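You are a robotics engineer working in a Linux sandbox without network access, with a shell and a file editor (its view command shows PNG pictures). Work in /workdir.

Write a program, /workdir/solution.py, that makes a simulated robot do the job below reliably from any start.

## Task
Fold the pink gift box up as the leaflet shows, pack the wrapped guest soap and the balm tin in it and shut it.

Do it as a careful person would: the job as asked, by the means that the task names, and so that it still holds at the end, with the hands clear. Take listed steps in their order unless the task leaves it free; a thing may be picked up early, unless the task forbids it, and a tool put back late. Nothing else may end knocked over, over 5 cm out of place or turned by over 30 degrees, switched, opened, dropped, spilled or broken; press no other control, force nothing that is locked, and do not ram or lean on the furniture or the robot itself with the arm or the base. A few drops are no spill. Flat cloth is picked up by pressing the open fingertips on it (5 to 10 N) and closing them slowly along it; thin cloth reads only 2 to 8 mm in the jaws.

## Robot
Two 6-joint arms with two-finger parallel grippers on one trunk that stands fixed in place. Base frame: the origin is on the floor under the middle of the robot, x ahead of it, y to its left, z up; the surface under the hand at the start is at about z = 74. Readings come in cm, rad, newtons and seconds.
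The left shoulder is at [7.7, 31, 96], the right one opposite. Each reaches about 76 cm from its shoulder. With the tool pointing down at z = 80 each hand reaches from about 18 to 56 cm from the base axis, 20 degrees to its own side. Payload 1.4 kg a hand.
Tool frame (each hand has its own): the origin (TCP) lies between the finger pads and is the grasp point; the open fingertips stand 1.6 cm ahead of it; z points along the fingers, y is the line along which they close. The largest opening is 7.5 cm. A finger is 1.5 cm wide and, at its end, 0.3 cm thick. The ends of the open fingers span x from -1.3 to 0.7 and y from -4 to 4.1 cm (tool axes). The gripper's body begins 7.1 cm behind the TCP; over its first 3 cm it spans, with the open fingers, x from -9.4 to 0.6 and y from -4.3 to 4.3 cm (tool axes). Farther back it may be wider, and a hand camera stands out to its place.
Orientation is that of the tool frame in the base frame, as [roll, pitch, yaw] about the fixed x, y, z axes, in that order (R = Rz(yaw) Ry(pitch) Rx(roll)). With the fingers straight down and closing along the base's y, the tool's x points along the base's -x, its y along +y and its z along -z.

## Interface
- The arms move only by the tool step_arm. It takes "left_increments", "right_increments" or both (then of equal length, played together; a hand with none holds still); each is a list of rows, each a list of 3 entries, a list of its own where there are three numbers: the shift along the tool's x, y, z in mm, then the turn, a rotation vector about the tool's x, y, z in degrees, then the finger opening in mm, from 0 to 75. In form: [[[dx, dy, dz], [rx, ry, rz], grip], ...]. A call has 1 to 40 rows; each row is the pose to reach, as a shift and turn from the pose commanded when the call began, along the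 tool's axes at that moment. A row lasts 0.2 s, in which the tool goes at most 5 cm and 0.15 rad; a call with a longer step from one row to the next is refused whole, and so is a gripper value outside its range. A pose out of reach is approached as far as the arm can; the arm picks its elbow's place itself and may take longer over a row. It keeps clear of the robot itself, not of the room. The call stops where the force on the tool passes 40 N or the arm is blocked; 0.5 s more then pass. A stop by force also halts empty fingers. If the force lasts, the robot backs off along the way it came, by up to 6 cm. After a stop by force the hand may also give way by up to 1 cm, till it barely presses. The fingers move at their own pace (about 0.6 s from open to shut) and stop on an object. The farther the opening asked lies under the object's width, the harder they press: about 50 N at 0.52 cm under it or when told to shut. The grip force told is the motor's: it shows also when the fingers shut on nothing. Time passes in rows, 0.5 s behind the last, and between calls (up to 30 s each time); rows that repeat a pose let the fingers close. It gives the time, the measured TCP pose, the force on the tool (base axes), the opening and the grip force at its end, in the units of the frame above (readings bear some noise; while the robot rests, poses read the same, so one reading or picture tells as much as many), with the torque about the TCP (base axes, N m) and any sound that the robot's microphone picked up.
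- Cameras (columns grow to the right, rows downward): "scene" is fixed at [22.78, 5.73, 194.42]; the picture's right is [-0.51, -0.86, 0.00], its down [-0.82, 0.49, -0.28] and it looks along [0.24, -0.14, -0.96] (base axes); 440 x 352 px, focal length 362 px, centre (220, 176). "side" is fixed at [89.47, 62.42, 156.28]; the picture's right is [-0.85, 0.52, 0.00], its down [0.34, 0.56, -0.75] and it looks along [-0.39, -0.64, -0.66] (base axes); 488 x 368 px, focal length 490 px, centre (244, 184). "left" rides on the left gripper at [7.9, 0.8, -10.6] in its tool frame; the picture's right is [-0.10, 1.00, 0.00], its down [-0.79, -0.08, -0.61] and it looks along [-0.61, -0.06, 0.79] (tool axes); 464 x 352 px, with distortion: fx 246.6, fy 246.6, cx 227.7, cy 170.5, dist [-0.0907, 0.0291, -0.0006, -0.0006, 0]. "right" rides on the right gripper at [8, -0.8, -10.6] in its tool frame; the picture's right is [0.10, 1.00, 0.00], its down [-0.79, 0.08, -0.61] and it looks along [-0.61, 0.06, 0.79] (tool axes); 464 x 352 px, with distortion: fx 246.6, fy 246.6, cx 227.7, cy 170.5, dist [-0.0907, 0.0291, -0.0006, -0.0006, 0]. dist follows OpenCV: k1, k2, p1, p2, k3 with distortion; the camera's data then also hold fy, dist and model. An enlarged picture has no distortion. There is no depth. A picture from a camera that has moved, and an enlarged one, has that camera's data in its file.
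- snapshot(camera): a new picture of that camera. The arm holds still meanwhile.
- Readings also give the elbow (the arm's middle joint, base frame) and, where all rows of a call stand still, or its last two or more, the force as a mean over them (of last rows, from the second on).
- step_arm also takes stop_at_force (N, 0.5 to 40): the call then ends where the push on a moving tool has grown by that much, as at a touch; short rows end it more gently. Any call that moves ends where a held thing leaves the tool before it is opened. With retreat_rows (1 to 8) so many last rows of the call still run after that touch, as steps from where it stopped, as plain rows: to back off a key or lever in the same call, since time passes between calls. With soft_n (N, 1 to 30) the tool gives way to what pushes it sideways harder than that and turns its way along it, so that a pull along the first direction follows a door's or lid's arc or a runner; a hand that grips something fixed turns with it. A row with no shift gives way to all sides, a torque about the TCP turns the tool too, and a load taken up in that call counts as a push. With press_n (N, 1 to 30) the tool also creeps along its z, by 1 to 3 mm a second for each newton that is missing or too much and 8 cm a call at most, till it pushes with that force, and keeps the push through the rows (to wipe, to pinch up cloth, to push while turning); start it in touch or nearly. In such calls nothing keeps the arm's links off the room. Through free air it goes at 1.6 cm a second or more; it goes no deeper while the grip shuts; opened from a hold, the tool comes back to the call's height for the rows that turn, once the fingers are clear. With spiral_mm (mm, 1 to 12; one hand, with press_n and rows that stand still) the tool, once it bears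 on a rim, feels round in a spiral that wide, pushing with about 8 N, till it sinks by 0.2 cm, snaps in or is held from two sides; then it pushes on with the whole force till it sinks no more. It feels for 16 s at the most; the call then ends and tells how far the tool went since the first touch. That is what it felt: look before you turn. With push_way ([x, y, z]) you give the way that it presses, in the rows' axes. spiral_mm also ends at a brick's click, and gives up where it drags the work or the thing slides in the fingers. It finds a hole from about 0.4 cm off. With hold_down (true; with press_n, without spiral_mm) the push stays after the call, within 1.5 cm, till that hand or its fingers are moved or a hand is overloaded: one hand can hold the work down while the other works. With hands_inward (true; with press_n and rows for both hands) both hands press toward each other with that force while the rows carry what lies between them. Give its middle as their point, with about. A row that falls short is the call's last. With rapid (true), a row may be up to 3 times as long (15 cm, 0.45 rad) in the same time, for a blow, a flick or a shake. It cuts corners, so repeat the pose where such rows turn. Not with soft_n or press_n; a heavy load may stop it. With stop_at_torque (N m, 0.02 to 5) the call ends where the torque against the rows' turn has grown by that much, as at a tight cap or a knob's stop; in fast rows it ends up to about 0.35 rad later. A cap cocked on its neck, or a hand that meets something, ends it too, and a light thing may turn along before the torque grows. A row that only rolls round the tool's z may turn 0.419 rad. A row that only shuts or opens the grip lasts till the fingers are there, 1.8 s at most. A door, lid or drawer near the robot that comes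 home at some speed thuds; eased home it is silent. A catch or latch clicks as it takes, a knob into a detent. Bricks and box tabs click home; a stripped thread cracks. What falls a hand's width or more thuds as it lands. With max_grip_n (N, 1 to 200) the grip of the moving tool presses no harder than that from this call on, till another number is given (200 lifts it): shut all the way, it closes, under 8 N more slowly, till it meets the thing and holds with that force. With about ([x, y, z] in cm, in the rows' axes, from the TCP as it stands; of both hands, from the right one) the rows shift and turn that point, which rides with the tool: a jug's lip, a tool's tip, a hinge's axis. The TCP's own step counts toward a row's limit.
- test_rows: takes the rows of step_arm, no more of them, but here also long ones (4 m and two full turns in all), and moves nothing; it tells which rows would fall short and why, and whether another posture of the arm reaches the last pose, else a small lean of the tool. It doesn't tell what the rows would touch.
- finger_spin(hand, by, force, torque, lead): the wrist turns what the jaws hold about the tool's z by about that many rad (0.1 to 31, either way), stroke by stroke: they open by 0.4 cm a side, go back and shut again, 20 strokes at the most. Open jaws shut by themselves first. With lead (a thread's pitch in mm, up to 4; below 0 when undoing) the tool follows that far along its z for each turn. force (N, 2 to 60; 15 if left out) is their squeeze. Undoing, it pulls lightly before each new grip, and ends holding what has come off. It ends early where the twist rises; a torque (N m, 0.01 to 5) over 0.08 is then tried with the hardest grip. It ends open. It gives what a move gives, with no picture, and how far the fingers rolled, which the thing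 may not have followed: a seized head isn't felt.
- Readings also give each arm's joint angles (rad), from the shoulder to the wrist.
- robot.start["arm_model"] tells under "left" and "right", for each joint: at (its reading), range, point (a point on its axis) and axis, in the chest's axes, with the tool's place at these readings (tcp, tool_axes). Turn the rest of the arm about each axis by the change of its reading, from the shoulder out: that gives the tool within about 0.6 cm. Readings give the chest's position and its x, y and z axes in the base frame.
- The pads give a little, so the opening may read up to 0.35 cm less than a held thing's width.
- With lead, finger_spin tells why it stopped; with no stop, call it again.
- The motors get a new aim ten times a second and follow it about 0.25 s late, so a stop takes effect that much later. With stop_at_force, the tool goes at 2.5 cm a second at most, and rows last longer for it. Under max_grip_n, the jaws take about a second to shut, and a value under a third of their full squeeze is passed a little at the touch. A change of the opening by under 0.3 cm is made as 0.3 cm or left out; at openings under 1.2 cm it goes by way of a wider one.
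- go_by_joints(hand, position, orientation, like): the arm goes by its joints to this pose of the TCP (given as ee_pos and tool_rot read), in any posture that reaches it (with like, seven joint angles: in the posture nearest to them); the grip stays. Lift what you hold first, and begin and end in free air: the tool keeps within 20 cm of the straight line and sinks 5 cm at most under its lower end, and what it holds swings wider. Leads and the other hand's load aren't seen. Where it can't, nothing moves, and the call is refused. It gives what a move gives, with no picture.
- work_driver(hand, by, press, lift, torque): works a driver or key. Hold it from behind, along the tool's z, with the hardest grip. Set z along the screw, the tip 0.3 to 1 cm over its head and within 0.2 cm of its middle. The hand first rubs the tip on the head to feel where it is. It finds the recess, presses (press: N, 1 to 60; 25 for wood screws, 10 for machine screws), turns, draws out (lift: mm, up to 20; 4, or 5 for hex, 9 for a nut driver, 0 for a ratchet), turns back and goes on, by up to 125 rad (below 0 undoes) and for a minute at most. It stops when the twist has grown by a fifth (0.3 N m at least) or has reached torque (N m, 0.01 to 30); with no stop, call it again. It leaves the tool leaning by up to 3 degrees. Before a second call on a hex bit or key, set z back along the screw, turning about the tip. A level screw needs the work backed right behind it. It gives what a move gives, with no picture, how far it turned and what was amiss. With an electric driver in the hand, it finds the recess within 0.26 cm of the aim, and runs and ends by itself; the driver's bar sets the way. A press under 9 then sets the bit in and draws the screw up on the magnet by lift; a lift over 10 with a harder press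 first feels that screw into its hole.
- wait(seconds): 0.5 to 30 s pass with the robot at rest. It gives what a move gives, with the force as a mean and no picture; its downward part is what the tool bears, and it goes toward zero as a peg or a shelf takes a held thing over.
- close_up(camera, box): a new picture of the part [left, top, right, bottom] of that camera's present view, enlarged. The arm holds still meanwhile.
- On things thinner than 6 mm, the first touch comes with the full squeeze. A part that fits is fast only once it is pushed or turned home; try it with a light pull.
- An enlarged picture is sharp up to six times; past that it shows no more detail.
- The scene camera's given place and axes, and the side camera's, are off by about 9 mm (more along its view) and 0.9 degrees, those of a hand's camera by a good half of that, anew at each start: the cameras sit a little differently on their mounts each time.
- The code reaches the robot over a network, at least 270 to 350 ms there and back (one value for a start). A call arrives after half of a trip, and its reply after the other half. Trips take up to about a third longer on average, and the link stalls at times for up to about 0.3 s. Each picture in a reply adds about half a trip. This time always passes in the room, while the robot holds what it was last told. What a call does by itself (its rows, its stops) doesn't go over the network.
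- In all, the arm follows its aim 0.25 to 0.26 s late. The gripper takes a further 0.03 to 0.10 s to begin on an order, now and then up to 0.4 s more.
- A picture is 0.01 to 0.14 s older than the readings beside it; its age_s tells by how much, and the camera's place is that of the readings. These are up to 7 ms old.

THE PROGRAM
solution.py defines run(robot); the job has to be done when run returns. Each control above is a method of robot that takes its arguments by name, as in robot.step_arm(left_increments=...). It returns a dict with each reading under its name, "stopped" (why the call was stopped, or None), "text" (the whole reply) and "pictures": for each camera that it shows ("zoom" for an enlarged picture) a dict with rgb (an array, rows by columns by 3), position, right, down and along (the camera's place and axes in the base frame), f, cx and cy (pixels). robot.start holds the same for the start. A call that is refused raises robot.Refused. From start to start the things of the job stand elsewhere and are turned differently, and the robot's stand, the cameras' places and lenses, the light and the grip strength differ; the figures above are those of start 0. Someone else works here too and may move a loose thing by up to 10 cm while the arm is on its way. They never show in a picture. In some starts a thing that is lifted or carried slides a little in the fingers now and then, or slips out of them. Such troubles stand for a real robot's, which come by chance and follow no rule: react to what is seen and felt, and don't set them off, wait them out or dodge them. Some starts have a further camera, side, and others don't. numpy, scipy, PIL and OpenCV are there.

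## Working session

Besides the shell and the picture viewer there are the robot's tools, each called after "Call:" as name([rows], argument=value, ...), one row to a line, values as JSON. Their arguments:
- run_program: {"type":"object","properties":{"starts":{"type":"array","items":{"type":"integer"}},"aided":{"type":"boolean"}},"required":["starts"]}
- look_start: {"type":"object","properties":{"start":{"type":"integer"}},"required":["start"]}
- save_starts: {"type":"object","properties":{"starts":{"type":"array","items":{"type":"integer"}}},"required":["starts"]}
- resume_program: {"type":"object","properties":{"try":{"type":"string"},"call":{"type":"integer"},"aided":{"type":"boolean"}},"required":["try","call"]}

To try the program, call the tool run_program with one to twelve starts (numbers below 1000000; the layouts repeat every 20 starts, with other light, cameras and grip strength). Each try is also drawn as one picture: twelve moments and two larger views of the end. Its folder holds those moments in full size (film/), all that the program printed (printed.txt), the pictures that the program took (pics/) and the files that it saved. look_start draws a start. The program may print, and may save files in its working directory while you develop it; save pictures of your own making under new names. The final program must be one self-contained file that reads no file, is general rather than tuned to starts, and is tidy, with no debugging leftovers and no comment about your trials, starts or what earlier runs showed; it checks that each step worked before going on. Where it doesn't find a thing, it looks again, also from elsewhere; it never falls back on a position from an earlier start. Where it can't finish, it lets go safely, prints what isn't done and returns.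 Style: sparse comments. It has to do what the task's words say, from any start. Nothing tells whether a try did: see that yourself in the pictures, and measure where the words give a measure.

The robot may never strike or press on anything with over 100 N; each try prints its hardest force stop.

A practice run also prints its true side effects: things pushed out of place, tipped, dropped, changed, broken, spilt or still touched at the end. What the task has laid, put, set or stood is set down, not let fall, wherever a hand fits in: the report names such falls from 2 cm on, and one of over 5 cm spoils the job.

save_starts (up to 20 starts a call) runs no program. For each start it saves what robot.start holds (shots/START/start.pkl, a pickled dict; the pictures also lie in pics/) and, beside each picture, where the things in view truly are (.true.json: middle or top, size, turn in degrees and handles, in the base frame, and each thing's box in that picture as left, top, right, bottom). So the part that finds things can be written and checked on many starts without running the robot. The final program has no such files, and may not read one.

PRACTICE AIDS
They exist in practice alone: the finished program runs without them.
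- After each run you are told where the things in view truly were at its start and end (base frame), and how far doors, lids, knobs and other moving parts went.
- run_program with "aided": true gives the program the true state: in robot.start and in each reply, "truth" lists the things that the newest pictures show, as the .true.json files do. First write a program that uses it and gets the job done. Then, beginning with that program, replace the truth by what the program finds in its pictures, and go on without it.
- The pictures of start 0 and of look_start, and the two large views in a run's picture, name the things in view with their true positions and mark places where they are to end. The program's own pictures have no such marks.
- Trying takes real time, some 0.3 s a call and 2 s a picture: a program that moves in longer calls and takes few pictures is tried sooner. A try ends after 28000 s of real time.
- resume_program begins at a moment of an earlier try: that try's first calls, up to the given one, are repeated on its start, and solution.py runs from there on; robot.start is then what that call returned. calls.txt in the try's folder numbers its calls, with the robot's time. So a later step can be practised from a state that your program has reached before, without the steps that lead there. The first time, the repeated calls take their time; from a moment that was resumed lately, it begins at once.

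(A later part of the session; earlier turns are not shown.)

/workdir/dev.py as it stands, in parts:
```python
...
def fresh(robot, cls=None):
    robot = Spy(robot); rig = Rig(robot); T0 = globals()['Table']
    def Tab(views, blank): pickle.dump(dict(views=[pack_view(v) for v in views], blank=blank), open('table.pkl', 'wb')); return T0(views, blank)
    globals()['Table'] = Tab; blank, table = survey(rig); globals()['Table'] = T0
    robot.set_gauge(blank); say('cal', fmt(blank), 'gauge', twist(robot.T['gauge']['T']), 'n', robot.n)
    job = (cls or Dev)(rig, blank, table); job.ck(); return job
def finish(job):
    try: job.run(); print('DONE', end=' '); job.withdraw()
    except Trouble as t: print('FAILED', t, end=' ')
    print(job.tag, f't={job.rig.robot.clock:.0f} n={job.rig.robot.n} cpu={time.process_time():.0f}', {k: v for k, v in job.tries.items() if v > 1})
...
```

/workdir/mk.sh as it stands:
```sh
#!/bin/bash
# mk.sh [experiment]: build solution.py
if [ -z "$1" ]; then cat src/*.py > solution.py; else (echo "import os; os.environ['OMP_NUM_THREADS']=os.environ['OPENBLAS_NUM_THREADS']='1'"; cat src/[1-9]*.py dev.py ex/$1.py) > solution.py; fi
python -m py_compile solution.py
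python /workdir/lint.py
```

Call:
run_program(starts=[200,201,203,214,217,219], aided=false)

```text
start 200: the program ran to its end; ended at 2405 s after 1070 calls; force stops 1, the hardest at 40 N; side effects: none; picture: runs/097_start200/film.png
truly, at the start (base frame, cm): pink gift box middle [34.4, -16.0, 74.1], turned -79.0 degrees; wrapped guest soap middle [47.0, 21.3, 75.4], turned -112.0 degrees; pink gift box inside top [34.8, -15.9, 74.3], turned -79.0 degrees; balm tin middle [43.5, 12.5, 75.3], turned -112.0 degrees; pink gift box front wall middle [25.5, -17.7, 74.1], turned to 0.0 degrees (shut 90.0, open 0.0); pink gift box right front ear middle [27.7, -28.5, 74.1], turned to -0.0 degrees (shut 90.0, open 0.0); pink gift box left front ear middle [23.6, -6.8, 74.1], turned to -0.0 degrees (shut 90.0, open 0.0); pink gift box right outer wall middle [36.7, -28.0, 74.1], turned to -0.0 degrees (shut 90.0, open 0.0); pink gift box left outer wall middle [32.1, -3.9, 74.1], turned to -0.0 degrees (shut 90.0, open 0.0); pink gift box back wall middle [43.3, -14.3, 74.1], turned to -0.0 degrees (shut 90.0, open 0.0); pink gift box right wall top middle [37.4, -31.7, 74.1], turned to 0.0 degrees (shut 90.0, open 0.0); pink gift box left wall top middle [31.4, -0.3, 74.1], turned to 0.0 degrees (shut 90.0, open 0.0); pink gift box right back ear middle [45.2, -25.1, 74.1], turned to 0.0 degrees (shut 90.0, open 0.0); pink gift box left back ear middle [41.1, -3.5, 74.1], turned to 0.0 degrees (shut 90.0, open 0.0); pink gift box right inner wall middle [38.1, -35.3, 74.1], turned to 0.0 degrees (shut 90.0, open 0.0); pink gift box left inner wall middle [30.7, 3.3, 74.1], turned to 0.0 degrees (shut 90.0, open 0.0)
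truly, at the end (base frame, cm): pink gift box middle [37.4, -13.7, 74.1], turned -106.0 degrees; wrapped guest soap middle [38.3, -11.0, 75.3], turned 72.0 degrees; pink gift box inside top [37.8, -13.8, 74.3], turned -106.0 degrees; balm tin middle [36.2, -17.3, 75.2], turned 172.0 degrees; pink gift box right wall top middle [35.0, -21.9, 81.0], turned to 90.0 degrees (shut 90.0, open 0.0); pink gift box right back ear middle [38.0, -22.7, 77.4], turned to 89.5 degrees (shut 90.0, open 0.0); pink gift box right outer wall middle [35.0, -22.2, 77.6], turned to 89.6 degrees (shut 90.0, open 0.0); pink gift box right lid wing middle [35.4, -21.2, 78.2], turned to 89.1 degrees (shut 90.0, open 0.0); pink gift box right inner wall middle [35.2, -21.5, 77.6], turned to 89.4 degrees (shut 90.0, open 0.0); pink gift box right front ear middle [32.0, -21.0, 77.4], turned to 89.5 degrees (shut 90.0, open 0.0); pink gift box lid middle [37.4, -13.7, 80.7], turned to 91.4 degrees (shut 90.0, open 0.0); pink gift box back wall middle [42.8, -15.2, 77.6], turned to 91.0 degrees (shut 90.0, open 0.0); pink gift box tuck flap middle [32.2, -12.2, 77.4], turned to 88.2 degrees (shut 90.0, open 0.0); bamboo tray middle [45.4, 17.4, 74.6], turned -112.0 degrees; pink gift box front wall middle [31.9, -12.1, 77.5], turned to 89.3 degrees (shut 90.0, open 0.0); pink gift box left wall top middle [39.7, -5.5, 80.9], turned to 91.8 degrees (shut 90.0, open 0.0)
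truly, parts that move: pink gift box front wall turns from 90 (shut) to 0 (open) degrees: 0 at the start, 0 to 142.6 on the way, 89.3 at the end; pink gift box right front ear turns from 90 (shut) to 0 (open) degrees: -0 at the start, -12.7 to 159.5 on the way, 89.5 at the end; pink gift box left front ear turns from 90 (shut) to 0 (open) degrees: -0 at the start, -12.7 to 170.2 on the way, 89.5 at the end; pink gift box right outer wall turns from 90 (shut) to 0 (open) degrees: -0 at the start, -0 to 90.4 on the way, 89.6 at the end; pink gift box left outer wall turns from 90 (shut) to 0 (open) degrees: -0 at the start, -0 to 91.2 on the way, 89.6 at the end; pink gift box back wall turns from 90 (shut) to 0 (open) degrees: -0 at the start, -0 to 150.4 on the way, 91 at the end; pink gift box right wall top turns from 90 (shut) to 0 (open) degrees: 0 at the start, 0 to 99.6 on the way, 90 at the end; pink gift box left wall top turns from 90 (shut) to 0 (open) degrees: 0 at the start, -0.2 to 99.7 on the way, 91.8 at the end
Trying again: a move was cut short
The box is folded, packed and shut.

start 201: the program ran to its end; ended at 2293 s after 1055 calls; force stops 1, the hardest at 40 N; side effects: none; picture: runs/097_start201/film.png
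truly, at the start (base frame, cm): pink gift box middle [36.3, -14.6, 74.1], turned -77.0 degrees; wrapped guest soap middle [44.2, 16.7, 75.4], turned 73.0 degrees; pink gift box inside top [36.7, -14.5, 74.3], turned -77.0 degrees; balm tin middle [47.0, 25.7, 75.3], turned 73.0 degrees; pink gift box front wall middle [27.5, -16.6, 74.1], turned to 0.0 degrees (shut 90.0, open 0.0); pink gift box right outer wall middle [39.1, -26.5, 74.1], turned to -0.0 degrees (shut 90.0, open 0.0); pink gift box back wall middle [45.1, -12.5, 74.1], turned to -0.0 degrees (shut 90.0, open 0.0); pink gift box right front ear middle [30.1, -27.3, 74.1], turned to -0.0 degrees (shut 90.0, open 0.0); pink gift box right back ear middle [47.5, -23.2, 74.1], turned to 0.0 degrees (shut 90.0, open 0.0); pink gift box right wall top middle [40.0, -30.1, 74.1], turned to 0.0 degrees (shut 90.0, open 0.0); pink gift box left outer wall middle [33.4, -2.6, 74.1], turned to -0.0 degrees (shut 90.0, open 0.0); pink gift box left front ear middle [25.0, -5.9, 74.1], turned to -0.0 degrees (shut 90.0, open 0.0); pink gift box left back ear middle [42.4, -1.8, 74.1], turned to 0.0 degrees (shut 90.0, open 0.0); pink gift box right inner wall middle [40.8, -33.7, 74.1], turned to 0.0 degrees (shut 90.0, open 0.0); pink gift box left wall top middle [32.6, 1.0, 74.1], turned to 0.0 degrees (shut 90.0, open 0.0); pink gift box lid middle [53.7, -10.4, 74.1], turned to -0.0 degrees (shut 90.0, open 0.0)
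truly, at the end (base frame, cm): pink gift box middle [33.9, -7.3, 74.1], turned -91.0 degrees; wrapped guest soap middle [32.7, -4.4, 75.3], turned 180.0 degrees; pink gift box inside top [34.3, -7.3, 74.3], turned -91.0 degrees; balm tin middle [33.4, -11.6, 75.2], turned 13.0 degrees; pink gift box right wall top middle [33.8, -15.8, 81.0], turned to 90.2 degrees (shut 90.0, open 0.0); pink gift box right outer wall middle [33.8, -16.2, 77.6], turned to 89.6 degrees (shut 90.0, open 0.0); bamboo tray middle [45.4, 20.7, 74.6], turned 73.0 degrees; pink gift box right front ear middle [30.6, -15.8, 77.4], turned to 89.5 degrees (shut 90.0, open 0.0); pink gift box right inner wall middle [33.8, -15.5, 77.6], turned to 89.2 degrees (shut 90.0, open 0.0); pink gift box right back ear middle [36.9, -15.9, 77.4], turned to 89.5 degrees (shut 90.0, open 0.0); pink gift box right lid wing middle [34.0, -15.1, 78.2], turned to 89.1 degrees (shut 90.0, open 0.0); pink gift box lid middle [33.9, -7.3, 80.7], turned to 91.4 degrees (shut 90.0, open 0.0); pink gift box front wall middle [28.2, -7.3, 77.5], turned to 89.3 degrees (shut 90.0, open 0.0); pink gift box tuck flap middle [28.5, -7.3, 77.4], turned to 88.2 degrees (shut 90.0, open 0.0)
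truly, parts that move: pink gift box front wall turns from 90 (shut) to 0 (open) degrees: 0 at the start, 0 to 144.5 on the way, 89.3 at the end; pink gift box right outer wall turns from 90 (shut) to 0 (open) degrees: -0 at the start, -0 to 90.4 on the way, 89.6 at the end; pink gift box back wall turns from 90 (shut) to 0 (open) degrees: -0 at the start, -0 to 155.6 on the way, 91 at the end; pink gift box right front ear turns from 90 (shut) to 0 (open) degrees: -0 at the start, -17.2 to 169.8 on the way, 89.5 at the end; pink gift box right back ear turns from 90 (shut) to 0 (open) degrees: 0 at the start, -57.2 to 171.7 on the way, 89.5 at the end; pink gift box right wall top turns from 90 (shut) to 0 (open) degrees: 0 at the start, -0.1 to 99.7 on the way, 90.2 at the end; pink gift box left outer wall turns from 90 (shut) to 0 (open) degrees: -0 at the start, -0 to 90.6 on the way, 89.6 at the end; pink gift box left front ear turns from 90 (shut) to 0 (open) degrees: -0 at the start, -17.2 to 167.3 on the way, 89.5 at the end
Trying again: a move was cut short
The box is folded, packed and shut.

start 203: the program ran to its end; ended at 2049 s after 958 calls; force stops 1, the hardest at 40 N; side effects: none; picture: runs/097_start203/film.png
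truly, at the start (base frame, cm): pink gift box middle [39.4, -16.0, 74.1], turned -78.0 degrees; wrapped guest soap middle [48.6, 22.3, 75.4], turned -36.0 degrees; pink gift box inside top [39.7, -16.0, 74.3], turned -78.0 degrees; balm tin middle [56.3, 16.8, 75.3], turned -36.0 degrees; pink gift box front wall middle [30.5, -17.9, 74.1], turned to 0.0 degrees (shut 90.0, open 0.0); pink gift box right front ear middle [33.0, -28.7, 74.1], turned to -0.0 degrees (shut 90.0, open 0.0); pink gift box right outer wall middle [42.0, -28.0, 74.1], turned to -0.0 degrees (shut 90.0, open 0.0); pink gift box left front ear middle [28.3, -7.2, 74.1], turned to -0.0 degrees (shut 90.0, open 0.0); pink gift box back wall middle [48.2, -14.1, 74.1], turned to -0.0 degrees (shut 90.0, open 0.0); pink gift box left outer wall middle [36.8, -4.1, 74.1], turned to -0.0 degrees (shut 90.0, open 0.0); pink gift box right wall top middle [42.7, -31.7, 74.1], turned to 0.0 degrees (shut 90.0, open 0.0); pink gift box right back ear middle [50.4, -24.9, 74.1], turned to 0.0 degrees (shut 90.0, open 0.0); pink gift box left wall top middle [36.0, -0.4, 74.1], turned to 0.0 degrees (shut 90.0, open 0.0); pink gift box left back ear middle [45.7, -3.4, 74.1], turned to 0.0 degrees (shut 90.0, open 0.0); pink gift box right inner wall middle [43.5, -35.2, 74.1], turned to 0.0 degrees (shut 90.0, open 0.0); pink gift box left inner wall middle [35.2, 3.2, 74.1], turned to 0.0 degrees (shut 90.0, open 0.0)
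truly, at the end (base frame, cm): pink gift box middle [41.1, -14.0, 74.1], turned -97.0 degrees; wrapped guest soap middle [41.5, -11.2, 75.3], turned -7.0 degrees; pink gift box inside top [41.5, -14.0, 74.3], turned -97.0 degrees; balm tin middle [40.5, -17.9, 75.2], turned -84.0 degrees; pink gift box right wall top middle [40.1, -22.4, 81.0], turned to 89.6 degrees (shut 90.0, open 0.0); pink gift box right outer wall middle [40.1, -22.7, 77.6], turned to 89.6 degrees (shut 90.0, open 0.0); pink gift box right front ear middle [37.0, -22.0, 77.4], turned to 89.5 degrees (shut 90.0, open 0.0); pink gift box right inner wall middle [40.1, -22.0, 77.6], turned to 89.8 degrees (shut 90.0, open 0.0); pink gift box right lid wing middle [40.4, -21.7, 78.2], turned to 89.3 degrees (shut 90.0, open 0.0); pink gift box right back ear middle [43.2, -22.8, 77.4], turned to 89.5 degrees (shut 90.0, open 0.0); pink gift box lid middle [41.2, -14.0, 80.7], turned to 91.5 degrees (shut 90.0, open 0.0); pink gift box front wall middle [35.5, -13.3, 77.5], turned to 89.3 degrees (shut 90.0, open 0.0); pink gift box tuck flap middle [35.8, -13.3, 77.4], turned to 88.1 degrees (shut 90.0, open 0.0); pink gift box back wall middle [46.7, -14.6, 77.6], turned to 90.9 degrees (shut 90.0, open 0.0); bamboo tray middle [52.1, 19.9, 74.6], turned -36.0 degrees
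truly, parts that move: pink gift box front wall turns from 90 (shut) to 0 (open) degrees: 0 at the start, 0 to 143.8 on the way, 89.3 at the end; pink gift box right front ear turns from 90 (shut) to 0 (open) degrees: -0 at the start, -16 to 160.2 on the way, 89.5 at the end; pink gift box right outer wall turns from 90 (shut) to 0 (open) degrees: -0 at the start, -0 to 90.4 on the way, 89.6 at the end; pink gift box left front ear turns from 90 (shut) to 0 (open) degrees: -0 at the start, -16 to 168.7 on the way, 89.5 at the end; pink gift box back wall turns from 90 (shut) to 0 (open) degrees: -0 at the start, -0 to 152.7 on the way, 90.9 at the end; pink gift box left outer wall turns from 90 (shut) to 0 (open) degrees: -0 at the start, -0 to 90.9 on the way, 89.6 at the end; pink gift box right wall top turns from 90 (shut) to 0 (open) degrees: 0 at the start, 0 to 99.7 on the way, 89.6 at the end; pink gift box right back ear turns from 90 (shut) to 0 (open) degrees: 0 at the start, -48 to 172 on the way, 89.5 at the end
The box is folded, packed and shut.

start 214: the program ran to its end; ended at 2183 s after 946 calls; force stops 0; side effects: none; picture: runs/097_start214/film.png
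truly, at the start (base frame, cm): pink gift box middle [32.6, -4.4, 74.2], turned -64.0 degrees; wrapped guest soap middle [40.0, 24.5, 75.4], turned 108.0 degrees; pink gift box inside top [33.0, -4.3, 74.3], turned -64.0 degrees; balm tin middle [37.1, 33.4, 75.3], turned 108.0 degrees; bamboo tray middle [38.7, 28.5, 74.6], turned 108.0 degrees; pink gift box front wall middle [24.5, -8.4, 74.2], turned to 0.0 degrees (shut 90.0, open 0.0); pink gift box left front ear middle [19.7, 1.5, 74.1], turned to 0.0 degrees (shut 90.0, open 0.0); pink gift box left inner wall middle [23.9, 13.2, 74.2], turned to 0.0 degrees (shut 90.0, open 0.0); pink gift box left outer wall middle [27.2, 6.5, 74.2], turned to 0.0 degrees (shut 90.0, open 0.0); pink gift box left back ear middle [35.7, 9.4, 74.2], turned to -0.0 degrees (shut 90.0, open 0.0); pink gift box left wall top middle [25.5, 9.9, 74.2], turned to 0.0 degrees (shut 90.0, open 0.0); pink gift box left lid wing middle [44.2, 12.7, 74.2], turned to -0.0 degrees (shut 90.0, open 0.0); pink gift box back wall middle [40.7, -0.4, 74.2], turned to 0.1 degrees (shut 90.0, open 0.0); pink gift box right front ear middle [29.5, -18.3, 74.2], turned to -0.0 degrees (shut 90.0, open 0.0); pink gift box right outer wall middle [38.1, -15.4, 74.2], turned to -0.0 degrees (shut 90.0, open 0.0); pink gift box right wall top middle [39.7, -18.8, 74.2], turned to 0.0 degrees (shut 90.0, open 0.0)
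truly, at the end (base frame, cm): pink gift box middle [40.5, -14.3, 74.1], turned -101.0 degrees; wrapped guest soap middle [40.9, -11.3, 75.3], turned 78.0 degrees; pink gift box inside top [40.9, -14.4, 74.3], turned -101.0 degrees; balm tin middle [40.0, -18.2, 75.2], turned 58.0 degrees; bamboo tray middle [38.7, 28.5, 74.6], turned 108.0 degrees; pink gift box right wall top middle [38.9, -22.7, 81.0], turned to 89.9 degrees (shut 90.0, open 0.0); pink gift box right outer wall middle [38.9, -23.0, 77.6], turned to 89.6 degrees (shut 90.0, open 0.0); pink gift box right front ear middle [35.8, -22.1, 77.4], turned to 89.5 degrees (shut 90.0, open 0.0); pink gift box right inner wall middle [39.0, -22.3, 77.6], turned to 89.5 degrees (shut 90.0, open 0.0); pink gift box right lid wing middle [39.2, -21.9, 78.2], turned to 89.1 degrees (shut 90.0, open 0.0); pink gift box lid middle [40.5, -14.3, 80.7], turned to 91.5 degrees (shut 90.0, open 0.0); pink gift box front wall middle [34.9, -13.2, 77.5], turned to 89.4 degrees (shut 90.0, open 0.0); pink gift box tuck flap middle [35.2, -13.3, 77.4], turned to 88.1 degrees (shut 90.0, open 0.0); pink gift box back wall middle [46.0, -15.3, 77.6], turned to 90.9 degrees (shut 90.0, open 0.0)
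truly, parts that move: pink gift box front wall turns from 90 (shut) to 0 (open) degrees: 0 at the start, 0 to 145.8 on the way, 89.4 at the end; pink gift box left front ear turns from 90 (shut) to 0 (open) degrees: 0 at the start, -20.6 to 171.4 on the way, 89.5 at the end; pink gift box left inner wall turns from 90 (shut) to 0 (open) degrees: 0 at the start, 0 to 103.9 on the way, 87.1 at the end; pink gift box left outer wall turns from 90 (shut) to 0 (open) degrees: 0 at the start, 0 to 92.8 on the way, 89.6 at the end; pink gift box left back ear turns from 90 (shut) to 0 (open) degrees: -0 at the start, -34.2 to 171 on the way, 89.5 at the end; pink gift box left wall top turns from 90 (shut) to 0 (open) degrees: 0 at the start, 0 to 99.6 on the way, 92.3 at the end; pink gift box left lid wing turns from 90 (shut) to 0 (open) degrees: -0 at the start, -0 to 166.3 on the way, 89.1 at the end; pink gift box back wall turns from 90 (shut) to 0 (open) degrees: 0.1 at the start, 0 to 150 on the way, 90.9 at the end
The box is folded, packed and shut.

start 217: the program ran to its end; ended at 1481 s after 487 calls; force stops 3, the hardest at 40 N; side effects: none; picture: runs/097_start217/film.png
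truly, at the start (base frame, cm): pink gift box middle [27.7, -22.4, 74.1], turned -54.0 degrees; wrapped guest soap middle [33.1, 11.9, 75.4], turned 133.0 degrees; pink gift box inside top [28.0, -22.2, 74.3], turned -54.0 degrees; balm tin middle [26.7, 18.8, 75.3], turned 133.0 degrees; pink gift box back wall middle [35.0, -17.1, 74.1], turned to -0.0 degrees (shut 90.0, open 0.0); pink gift box right back ear middle [41.4, -26.1, 74.1], turned to 0.0 degrees (shut 90.0, open 0.0); pink gift box right outer wall middle [34.9, -32.3, 74.1], turned to -0.0 degrees (shut 90.0, open 0.0); pink gift box front wall middle [20.4, -27.7, 74.1], turned to 0.0 degrees (shut 90.0, open 0.0); pink gift box right wall top middle [37.1, -35.3, 74.1], turned to 0.0 degrees (shut 90.0, open 0.0); pink gift box lid middle [42.2, -11.8, 74.1], turned to -0.0 degrees (shut 90.0, open 0.0); pink gift box right front ear middle [27.0, -36.5, 74.1], turned to -0.0 degrees (shut 90.0, open 0.0); pink gift box left back ear middle [28.4, -8.3, 74.1], turned to 0.0 degrees (shut 90.0, open 0.0); pink gift box right lid wing middle [48.2, -20.1, 74.1], turned to 0.0 degrees (shut 90.0, open 0.0); pink gift box left outer wall middle [20.5, -12.5, 74.1], turned to -0.0 degrees (shut 90.0, open 0.0); pink gift box right inner wall middle [39.3, -38.3, 74.1], turned to 0.0 degrees (shut 90.0, open 0.0); pink gift box left front ear middle [14.0, -18.7, 74.1], turned to -0.0 degrees (shut 90.0, open 0.0)
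truly, at the end (base frame, cm): pink gift box middle [37.5, -22.0, 74.1], turned -170.0 degrees; wrapped guest soap middle [33.1, 11.9, 75.4], turned 133.0 degrees; pink gift box inside top [37.6, -22.4, 74.3], turned -170.0 degrees; balm tin middle [26.7, 18.8, 75.3], turned 133.0 degrees; pink gift box tuck flap middle [39.3, -32.8, 94.3], turned to -0.6 degrees (shut 90.0, open 0.0); pink gift box right lid wing middle [28.9, -32.6, 86.0], turned to -1.2 degrees (shut 90.0, open 0.0); pink gift box lid middle [39.0, -30.8, 86.0], turned to 3.0 degrees (shut 90.0, open 0.0); pink gift box left lid wing middle [49.1, -29.1, 86.0], turned to 0.1 degrees (shut 90.0, open 0.0); pink gift box right back ear middle [27.9, -30.8, 77.1], turned to -11.1 degrees (shut 90.0, open 0.0); pink gift box back wall middle [38.6, -28.6, 77.4], turned to 73.4 degrees (shut 90.0, open 0.0); pink gift box left back ear middle [49.5, -27.2, 77.1], turned to -11.6 degrees (shut 90.0, open 0.0); pink gift box right outer wall middle [25.4, -24.1, 74.2], turned to 0.0 degrees (shut 90.0, open 0.0); pink gift box right wall top middle [21.7, -24.7, 74.2], turned to 0.2 degrees (shut 90.0, open 0.0); pink gift box right inner wall middle [18.1, -25.4, 74.2], turned to -0.1 degrees (shut 90.0, open 0.0); pink gift box left outer wall middle [49.6, -20.0, 74.2], turned to 0.0 degrees (shut 90.0, open 0.0); bamboo tray middle [30.2, 15.0, 74.6], turned 133.0 degrees
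truly, parts that move: pink gift box back wall turns from 90 (shut) to 0 (open) degrees: -0 at the start, -0 to 150.1 on the way, 73.4 at the end; pink gift box right back ear turns from 90 (shut) to 0 (open) degrees: 0 at the start, -36.5 to 0.2 on the way, -11.1 at the end; pink gift box right outer wall turns from 90 (shut) to 0 (open) degrees: -0 at the start, -0 to 4.9 on the way, 0 at the end; pink gift box front wall turns from 90 (shut) to 0 (open) degrees: 0 at the start, 0 to 26.5 on the way, 14.3 at the end; pink gift box right wall top turns from 90 (shut) to 0 (open) degrees: 0 at the start, 0 to 0.3 on the way, 0.2 at the end; pink gift box lid turns from 90 (shut) to 0 (open) degrees: -0 at the start, -20.4 to 16.8 on the way, 3 at the end; pink gift box right front ear turns from 90 (shut) to 0 (open) degrees: -0 at the start, -0.1 to 0.1 on the way, -0.1 at the end; pink gift box left back ear turns from 90 (shut) to 0 (open) degrees: 0 at the start, -36.5 to 0.3 on the way, -11.6 at the end
Trying again: a move was cut short
Trying again: the box has moved
Trying again: a move was cut short
Trying again: a move was cut short
Trying again: a move was cut short
Trying again: a move was cut short
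Trying again: a move was cut short
Not done: raise wall (front) did not work. Still to do: folding the box, packing the tin, packing the soap, shutting the lid.

start 219: the program ran to its end; ended at 2043 s after 952 calls; force stops 0; side effects: none; picture: runs/097_start219/film.png
truly, at the start (base frame, cm): pink gift box middle [32.8, -13.7, 74.1], turned -96.0 degrees; wrapped guest soap middle [46.9, 30.3, 75.4], turned -140.0 degrees; pink gift box inside top [33.2, -13.7, 74.3], turned -96.0 degrees; balm tin middle [39.7, 24.2, 75.3], turned -140.0 degrees; pink gift box left outer wall middle [34.0, -1.5, 74.1], turned to -0.0 degrees (shut 90.0, open 0.0); pink gift box front wall middle [23.8, -12.8, 74.1], turned to 0.0 degrees (shut 90.0, open 0.0); pink gift box left front ear middle [25.0, -1.9, 74.1], turned to -0.0 degrees (shut 90.0, open 0.0); pink gift box back wall middle [41.8, -14.6, 74.1], turned to -0.0 degrees (shut 90.0, open 0.0); pink gift box left wall top middle [34.4, 2.2, 74.1], turned to 0.0 degrees (shut 90.0, open 0.0); pink gift box left back ear middle [42.7, -3.6, 74.1], turned to 0.0 degrees (shut 90.0, open 0.0); pink gift box left inner wall middle [34.7, 5.9, 74.1], turned to 0.0 degrees (shut 90.0, open 0.0); pink gift box right outer wall middle [31.6, -25.9, 74.1], turned to -0.0 degrees (shut 90.0, open 0.0); pink gift box right front ear middle [22.8, -23.8, 74.1], turned to -0.0 degrees (shut 90.0, open 0.0); pink gift box right back ear middle [40.6, -25.5, 74.1], turned to 0.0 degrees (shut 90.0, open 0.0); pink gift box lid middle [50.7, -15.5, 74.1], turned to -0.0 degrees (shut 90.0, open 0.0); pink gift box left lid wing middle [51.6, -5.3, 74.1], turned to 0.0 degrees (shut 90.0, open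 0.0)
truly, at the end (base frame, cm): pink gift box middle [35.6, -11.7, 74.1], turned -99.0 degrees; wrapped guest soap middle [35.4, -8.6, 75.3], turned 172.0 degrees; pink gift box inside top [36.0, -11.7, 74.3], turned -99.0 degrees; bamboo tray middle [43.7, 27.6, 74.6], turned -140.0 degrees; pink gift box right wall top middle [34.2, -20.1, 81.0], turned to 90.0 degrees (shut 90.0, open 0.0); pink gift box right outer wall middle [34.2, -20.4, 77.6], turned to 89.6 degrees (shut 90.0, open 0.0); pink gift box right back ear middle [37.3, -20.6, 77.4], turned to 89.5 degrees (shut 90.0, open 0.0); pink gift box right inner wall middle [34.3, -19.7, 77.6], turned to 89.4 degrees (shut 90.0, open 0.0); pink gift box right lid wing middle [34.5, -19.3, 78.2], turned to 89.1 degrees (shut 90.0, open 0.0); pink gift box right front ear middle [31.1, -19.6, 77.4], turned to 89.5 degrees (shut 90.0, open 0.0); pink gift box lid middle [35.6, -11.7, 80.7], turned to 91.4 degrees (shut 90.0, open 0.0); pink gift box back wall middle [41.1, -12.6, 77.6], turned to 91.0 degrees (shut 90.0, open 0.0); pink gift box tuck flap middle [30.3, -10.8, 77.4], turned to 88.2 degrees (shut 90.0, open 0.0); pink gift box front wall middle [30.0, -10.8, 77.5], turned to 89.3 degrees (shut 90.0, open 0.0)
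truly, parts that move: pink gift box left outer wall turns from 90 (shut) to 0 (open) degrees: -0 at the start, -0 to 92.6 on the way, 89.6 at the end; pink gift box front wall turns from 90 (shut) to 0 (open) degrees: 0 at the start, 0 to 142.8 on the way, 89.3 at the end; pink gift box left front ear turns from 90 (shut) to 0 (open) degrees: -0 at the start, -13.8 to 170.6 on the way, 89.5 at the end; pink gift box back wall turns from 90 (shut) to 0 (open) degrees: -0 at the start, -0 to 153.8 on the way, 91 at the end; pink gift box left wall top turns from 90 (shut) to 0 (open) degrees: 0 at the start, 0 to 99.3 on the way, 90.5 at the end; pink gift box left back ear turns from 90 (shut) to 0 (open) degrees: 0 at the start, -52 to 172 on the way, 89.5 at the end; pink gift box left inner wall turns from 90 (shut) to 0 (open) degrees: 0 at the start, 0 to 105.9 on the way, 88.9 at the end; pink gift box right outer wall turns from 90 (shut) to 0 (open) degrees: -0 at the start, -0 to 90.4 on the way, 89.6 at the end
The box is folded, packed and shut.
```

```bash
cd /workdir && ls runs/097_start217 && cat runs/097_start217/printed.txt && grep -v "step_arm$\|close_up$\|snapshot$" runs/097_start217/calls.txt | head -20; sed -n 225,232p runs/097_start217/calls.txt; cat lastp.py
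```

```text
calls.txt
film
film.png
pics
printed.txt
solution.py
Trying again: a move was cut short
Trying again: the box has moved
Trying again: a move was cut short
Trying again: a move was cut short
Trying again: a move was cut short
Trying again: a move was cut short
Trying again: a move was cut short
Not done: raise wall (front) did not work. Still to do: folding the box, packing the tin, packing the soap, shutting the lid.
225 617.0 s step_arm
226 617.3 s close_up
227 620.9 s step_arm
228 621.2 s close_up
229 625.2 s step_arm
230 627.3 s step_arm
231 628.5 s step_arm
232 630.0 s step_arm
#!/usr/bin/env python
# lastp.py RUN_start [n=3] [skip=0] [height]
import cv2,glob,sys,os,numpy as np
a=sys.argv; n=int(a[2]) if len(a)>2 else 3; k=int(a[3]) if len(a)>3 else 0; H=int(a[4]) if len(a)>4 else 400
fs=sorted(glob.glob(f'/workdir/runs/{a[1]}/pics/*.png'),key=lambda f:int(os.path.basename(f).split('_')[0]))
fs=fs[len(fs)-n-k:len(fs)-k]; print([os.path.basename(f) for f in fs])
ims=[cv2.imread(f) for f in fs]
cv2.imwrite('/workdir/v/a.png',np.hstack([cv2.resize(i,(int(i.shape[1]*H/i.shape[0]),H),interpolation=cv2.INTER_CUBIC) for i in ims]))
```

View /workdir/runs/097_start217/film.png

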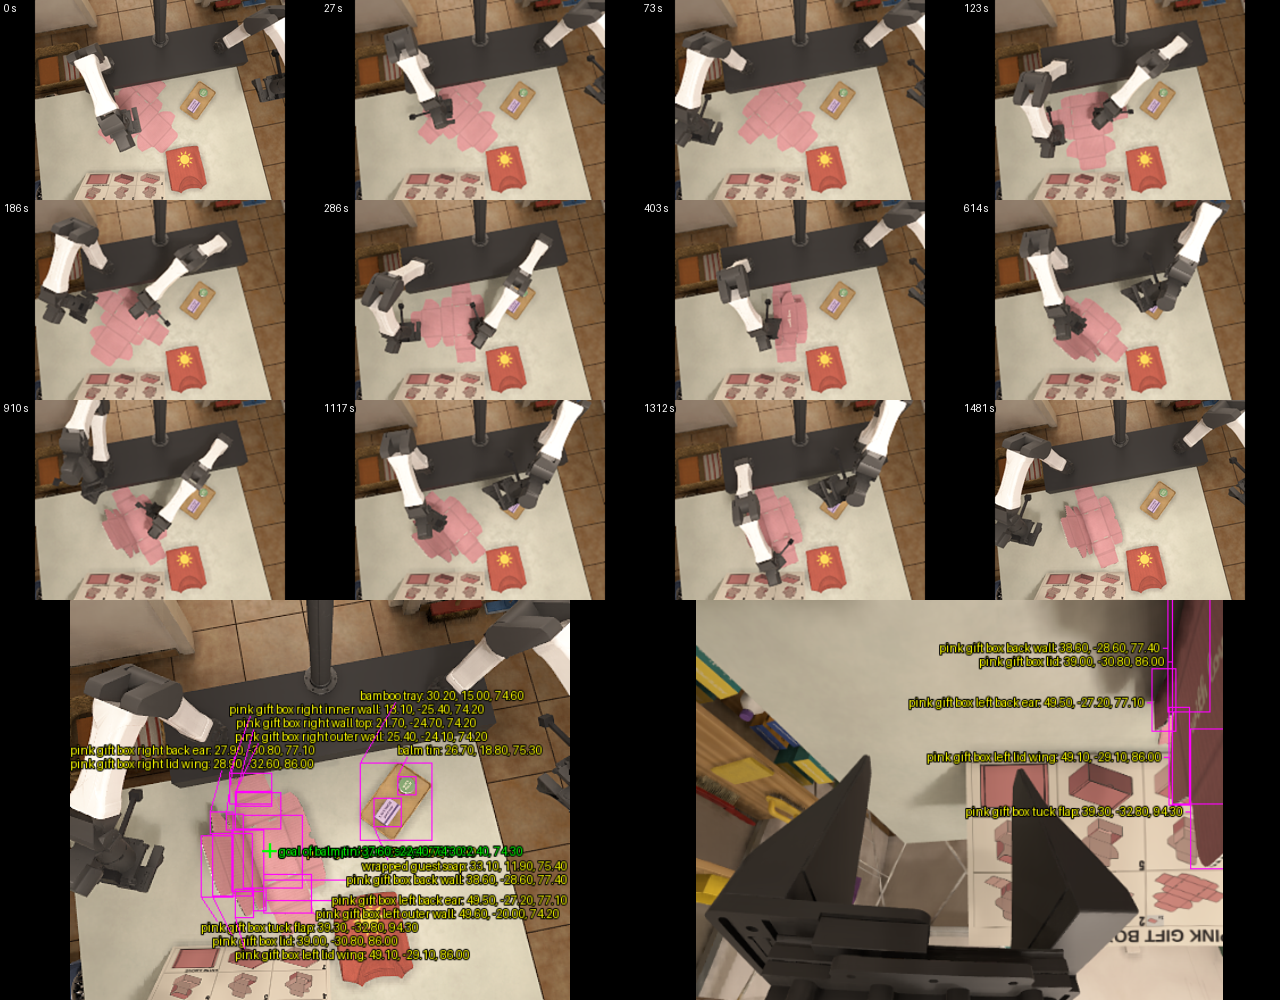

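```bash
cd /workdir
cat > ex/front.py <<'EOF'
def run(robot):
    job = fresh(robot); ns = job.next_step
    def nxt():
        r = ns()
        return None if job.state['front'] > 30 or job.tries['raise_wall', 'front'] >= 4 else r
    job.next_step = nxt; finish(job)
EOF
./mk.sh front; sed -n '/^class Spy/,/^def pack_view/p' dev.py | cut -c1-220 | head -60
```

```text
class Spy:
    def __init__(s, robot):
        s._r = robot; s.start = robot.start; s.Refused = robot.Refused; s.n = 0; s.T = {}; s.log = []; s.clock = 0; s.seen(robot.start)
    def seen(s, r):
        for t in r.get('truth', []) or []: s.T[t['name'].replace('pink gift box', 'box').strip()] = dict(t, n=s.n)
        s.clock = r.get('clock', s.clock)
    def __getattr__(s, name):
        def f(**kw):
            r = getattr(s._r, name)(**kw); s.n += 1; s.seen(r); s.last = r
            if name in ('step_arm', 'wait'):
                for l in r['text'].split('\n'):
                    if l.strip() and not l.startswith(('clock', 'left_', 'right_', 'chest', 'right joints', 'left joints')) and 'so far' not in l: say(f' [{s.n}]>>', l.replace('out of reach, approached as far as the arm 
            if 'box' in s.T:
                with open('trace.txt', 'a') as f: f.write(f"{s.n} {s.clock:.0f} {name} " + fmt(s.truth()) + ''.join(' | %s %s %.0f' % (k[-4:], np.array(s.T[k]['centre']), s.T[k]['yaw']) for k in GIFT_NAMES.values() if k 
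            return r
        return f
    def angles(s):
        short = lambda k: k[4:].replace('left ', 'L').replace('right ', 'R').replace(' wall', '').replace('wall ', '').replace('front ear', 'fe').replace('back ear', 'be').replace('lid ', '').replace(' flap', '')
        return ' '.join(f"{short(k)}={t['now']:.0f}" + ('?' if t['n'] < s.n - 1 else '') for k, t in s.T.items() if 'now' in t and abs(t['now']) > .7)
    def truth(s):
        b = s.T['box']; st = dict(x=b['centre'][0], y=b['centre'][1], yaw=wrap(b['yaw'] + 90))
        for k, t in s.T.items():
            if 'now' in t:
                w = k[4:].split(); side = {'left': 'L', 'right': 'R'}.get(w[0], '')
                if side: w = w[1:]
                nm = ' '.join(w[:2]) if 'ear' in w else 'top' if 'top' in w else 'wing' if 'wing' in w else 'tuck' if 'tuck' in w else w[0]
                if nm + side in PANELS: st[nm + side] = t['now']
        F = panel_frames(dict(st, x=0, y=0, yaw=0)); A = [0j]; B = [complex(*b['centre'][:2])]
        for k, i, c in (('lid', 'lid', (17.92, 0)), ('left inner wall', 'innerL', (0, 19.66)), ('right inner wall', 'innerR', (0, -19.66)), ('left outer wall', 'outerL', (0, 12.24)), ('right outer wall', 'outerR', (0, -1
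            t = s.T.get('box ' + k)
            if t and t['n'] == b['n'] and i in ('outerL', 'outerR', 'front', 'back'): A.append(complex(*apply(F[NAMES.index(i)], (*c, 0))[:2])); B.append(complex(*t['centre'][:2]))
        if len(A) > 2:
            A = np.array(A); B = np.array(B); r = np.sum((B - B.mean()) * np.conj(A - A.mean())); st['yaw'] += np.clip(wrap(np.degrees(np.angle(r)) - st['yaw']), -.5, .5)
        return st
    def box(s):
        st = s.truth(); T = s.T['gauge']['T'] @ box_axes(st)
        return dict(st, x=T[0, 3], y=T[1, 3], yaw=np.degrees(np.arctan2(T[1, 0], T[0, 0])))
    def set_gauge(s, box): s.T['gauge'] = dict(T=box_axes(box) @ inv(box_axes(s.truth())))
def freeze(o):
    d = dict(o.__dict__); d.pop('robot', None); d.pop('rig', None); d.pop('table', None); return d
def ck_key(rig): return ' '.join('%.2f' % v for a in rig.arms for v in np.insert(a.q, 2, 0))
def checkpoint(name, rig, **extra):
    arms = [dict(freeze(a), step=a.step.__dict__) for a in rig.arms]
    d = {k: v for k, v in freeze(rig).items() if k not in ('left', 'right', 'arms')}
    pickle.dump(dict(arms=arms, rig=d, extra=extra, n=rig.robot.n, T=rig.robot.T), open(f'ck_{name}.pkl', 'wb'))
    open(f'ck_{name}.key', 'w').write(ck_key(rig))
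    pass
def restore(path, robot):
    c = pickle.load(open(path, 'rb')); rig = Rig.__new__(Rig); rig.__dict__.update(c['rig']); rig.robot = robot
    arms = []
    for d in c['arms']:
        a = Arm.__new__(Arm); a.__dict__.update(d); a.step = Step(**a.step); a.skews = np.cross(np.eye(3), a.axes[:, None]); arms.append(a)
    rig.left, rig.right = rig.arms = tuple(arms); robot.n = c['n']; robot.T = {**c['T'], **robot.T}
    return rig, c['extra']
def tipin(arm, state): return (inv(box_axes(state)) @ arm.now())[:3, 3]
def fmt(st): return ' '.join(f'{k}={v:.1f}' if k in ('x', 'y', 'yaw') else f'{k}={v:.0f}' for k, v in st.items() if abs(v) > .7)
def tell(steps, room, state=None, every=1):
    B = inv(box_axes(state)) if state else np.eye(4)
    for s, r in list(zip(steps, room))[::every]:
        T = B @ s.pose; z = T[:3, 2]; tilt = np.degrees(np.arccos(-z[2])); az = np.degrees(np.arctan2(z[1], z[0]))
```

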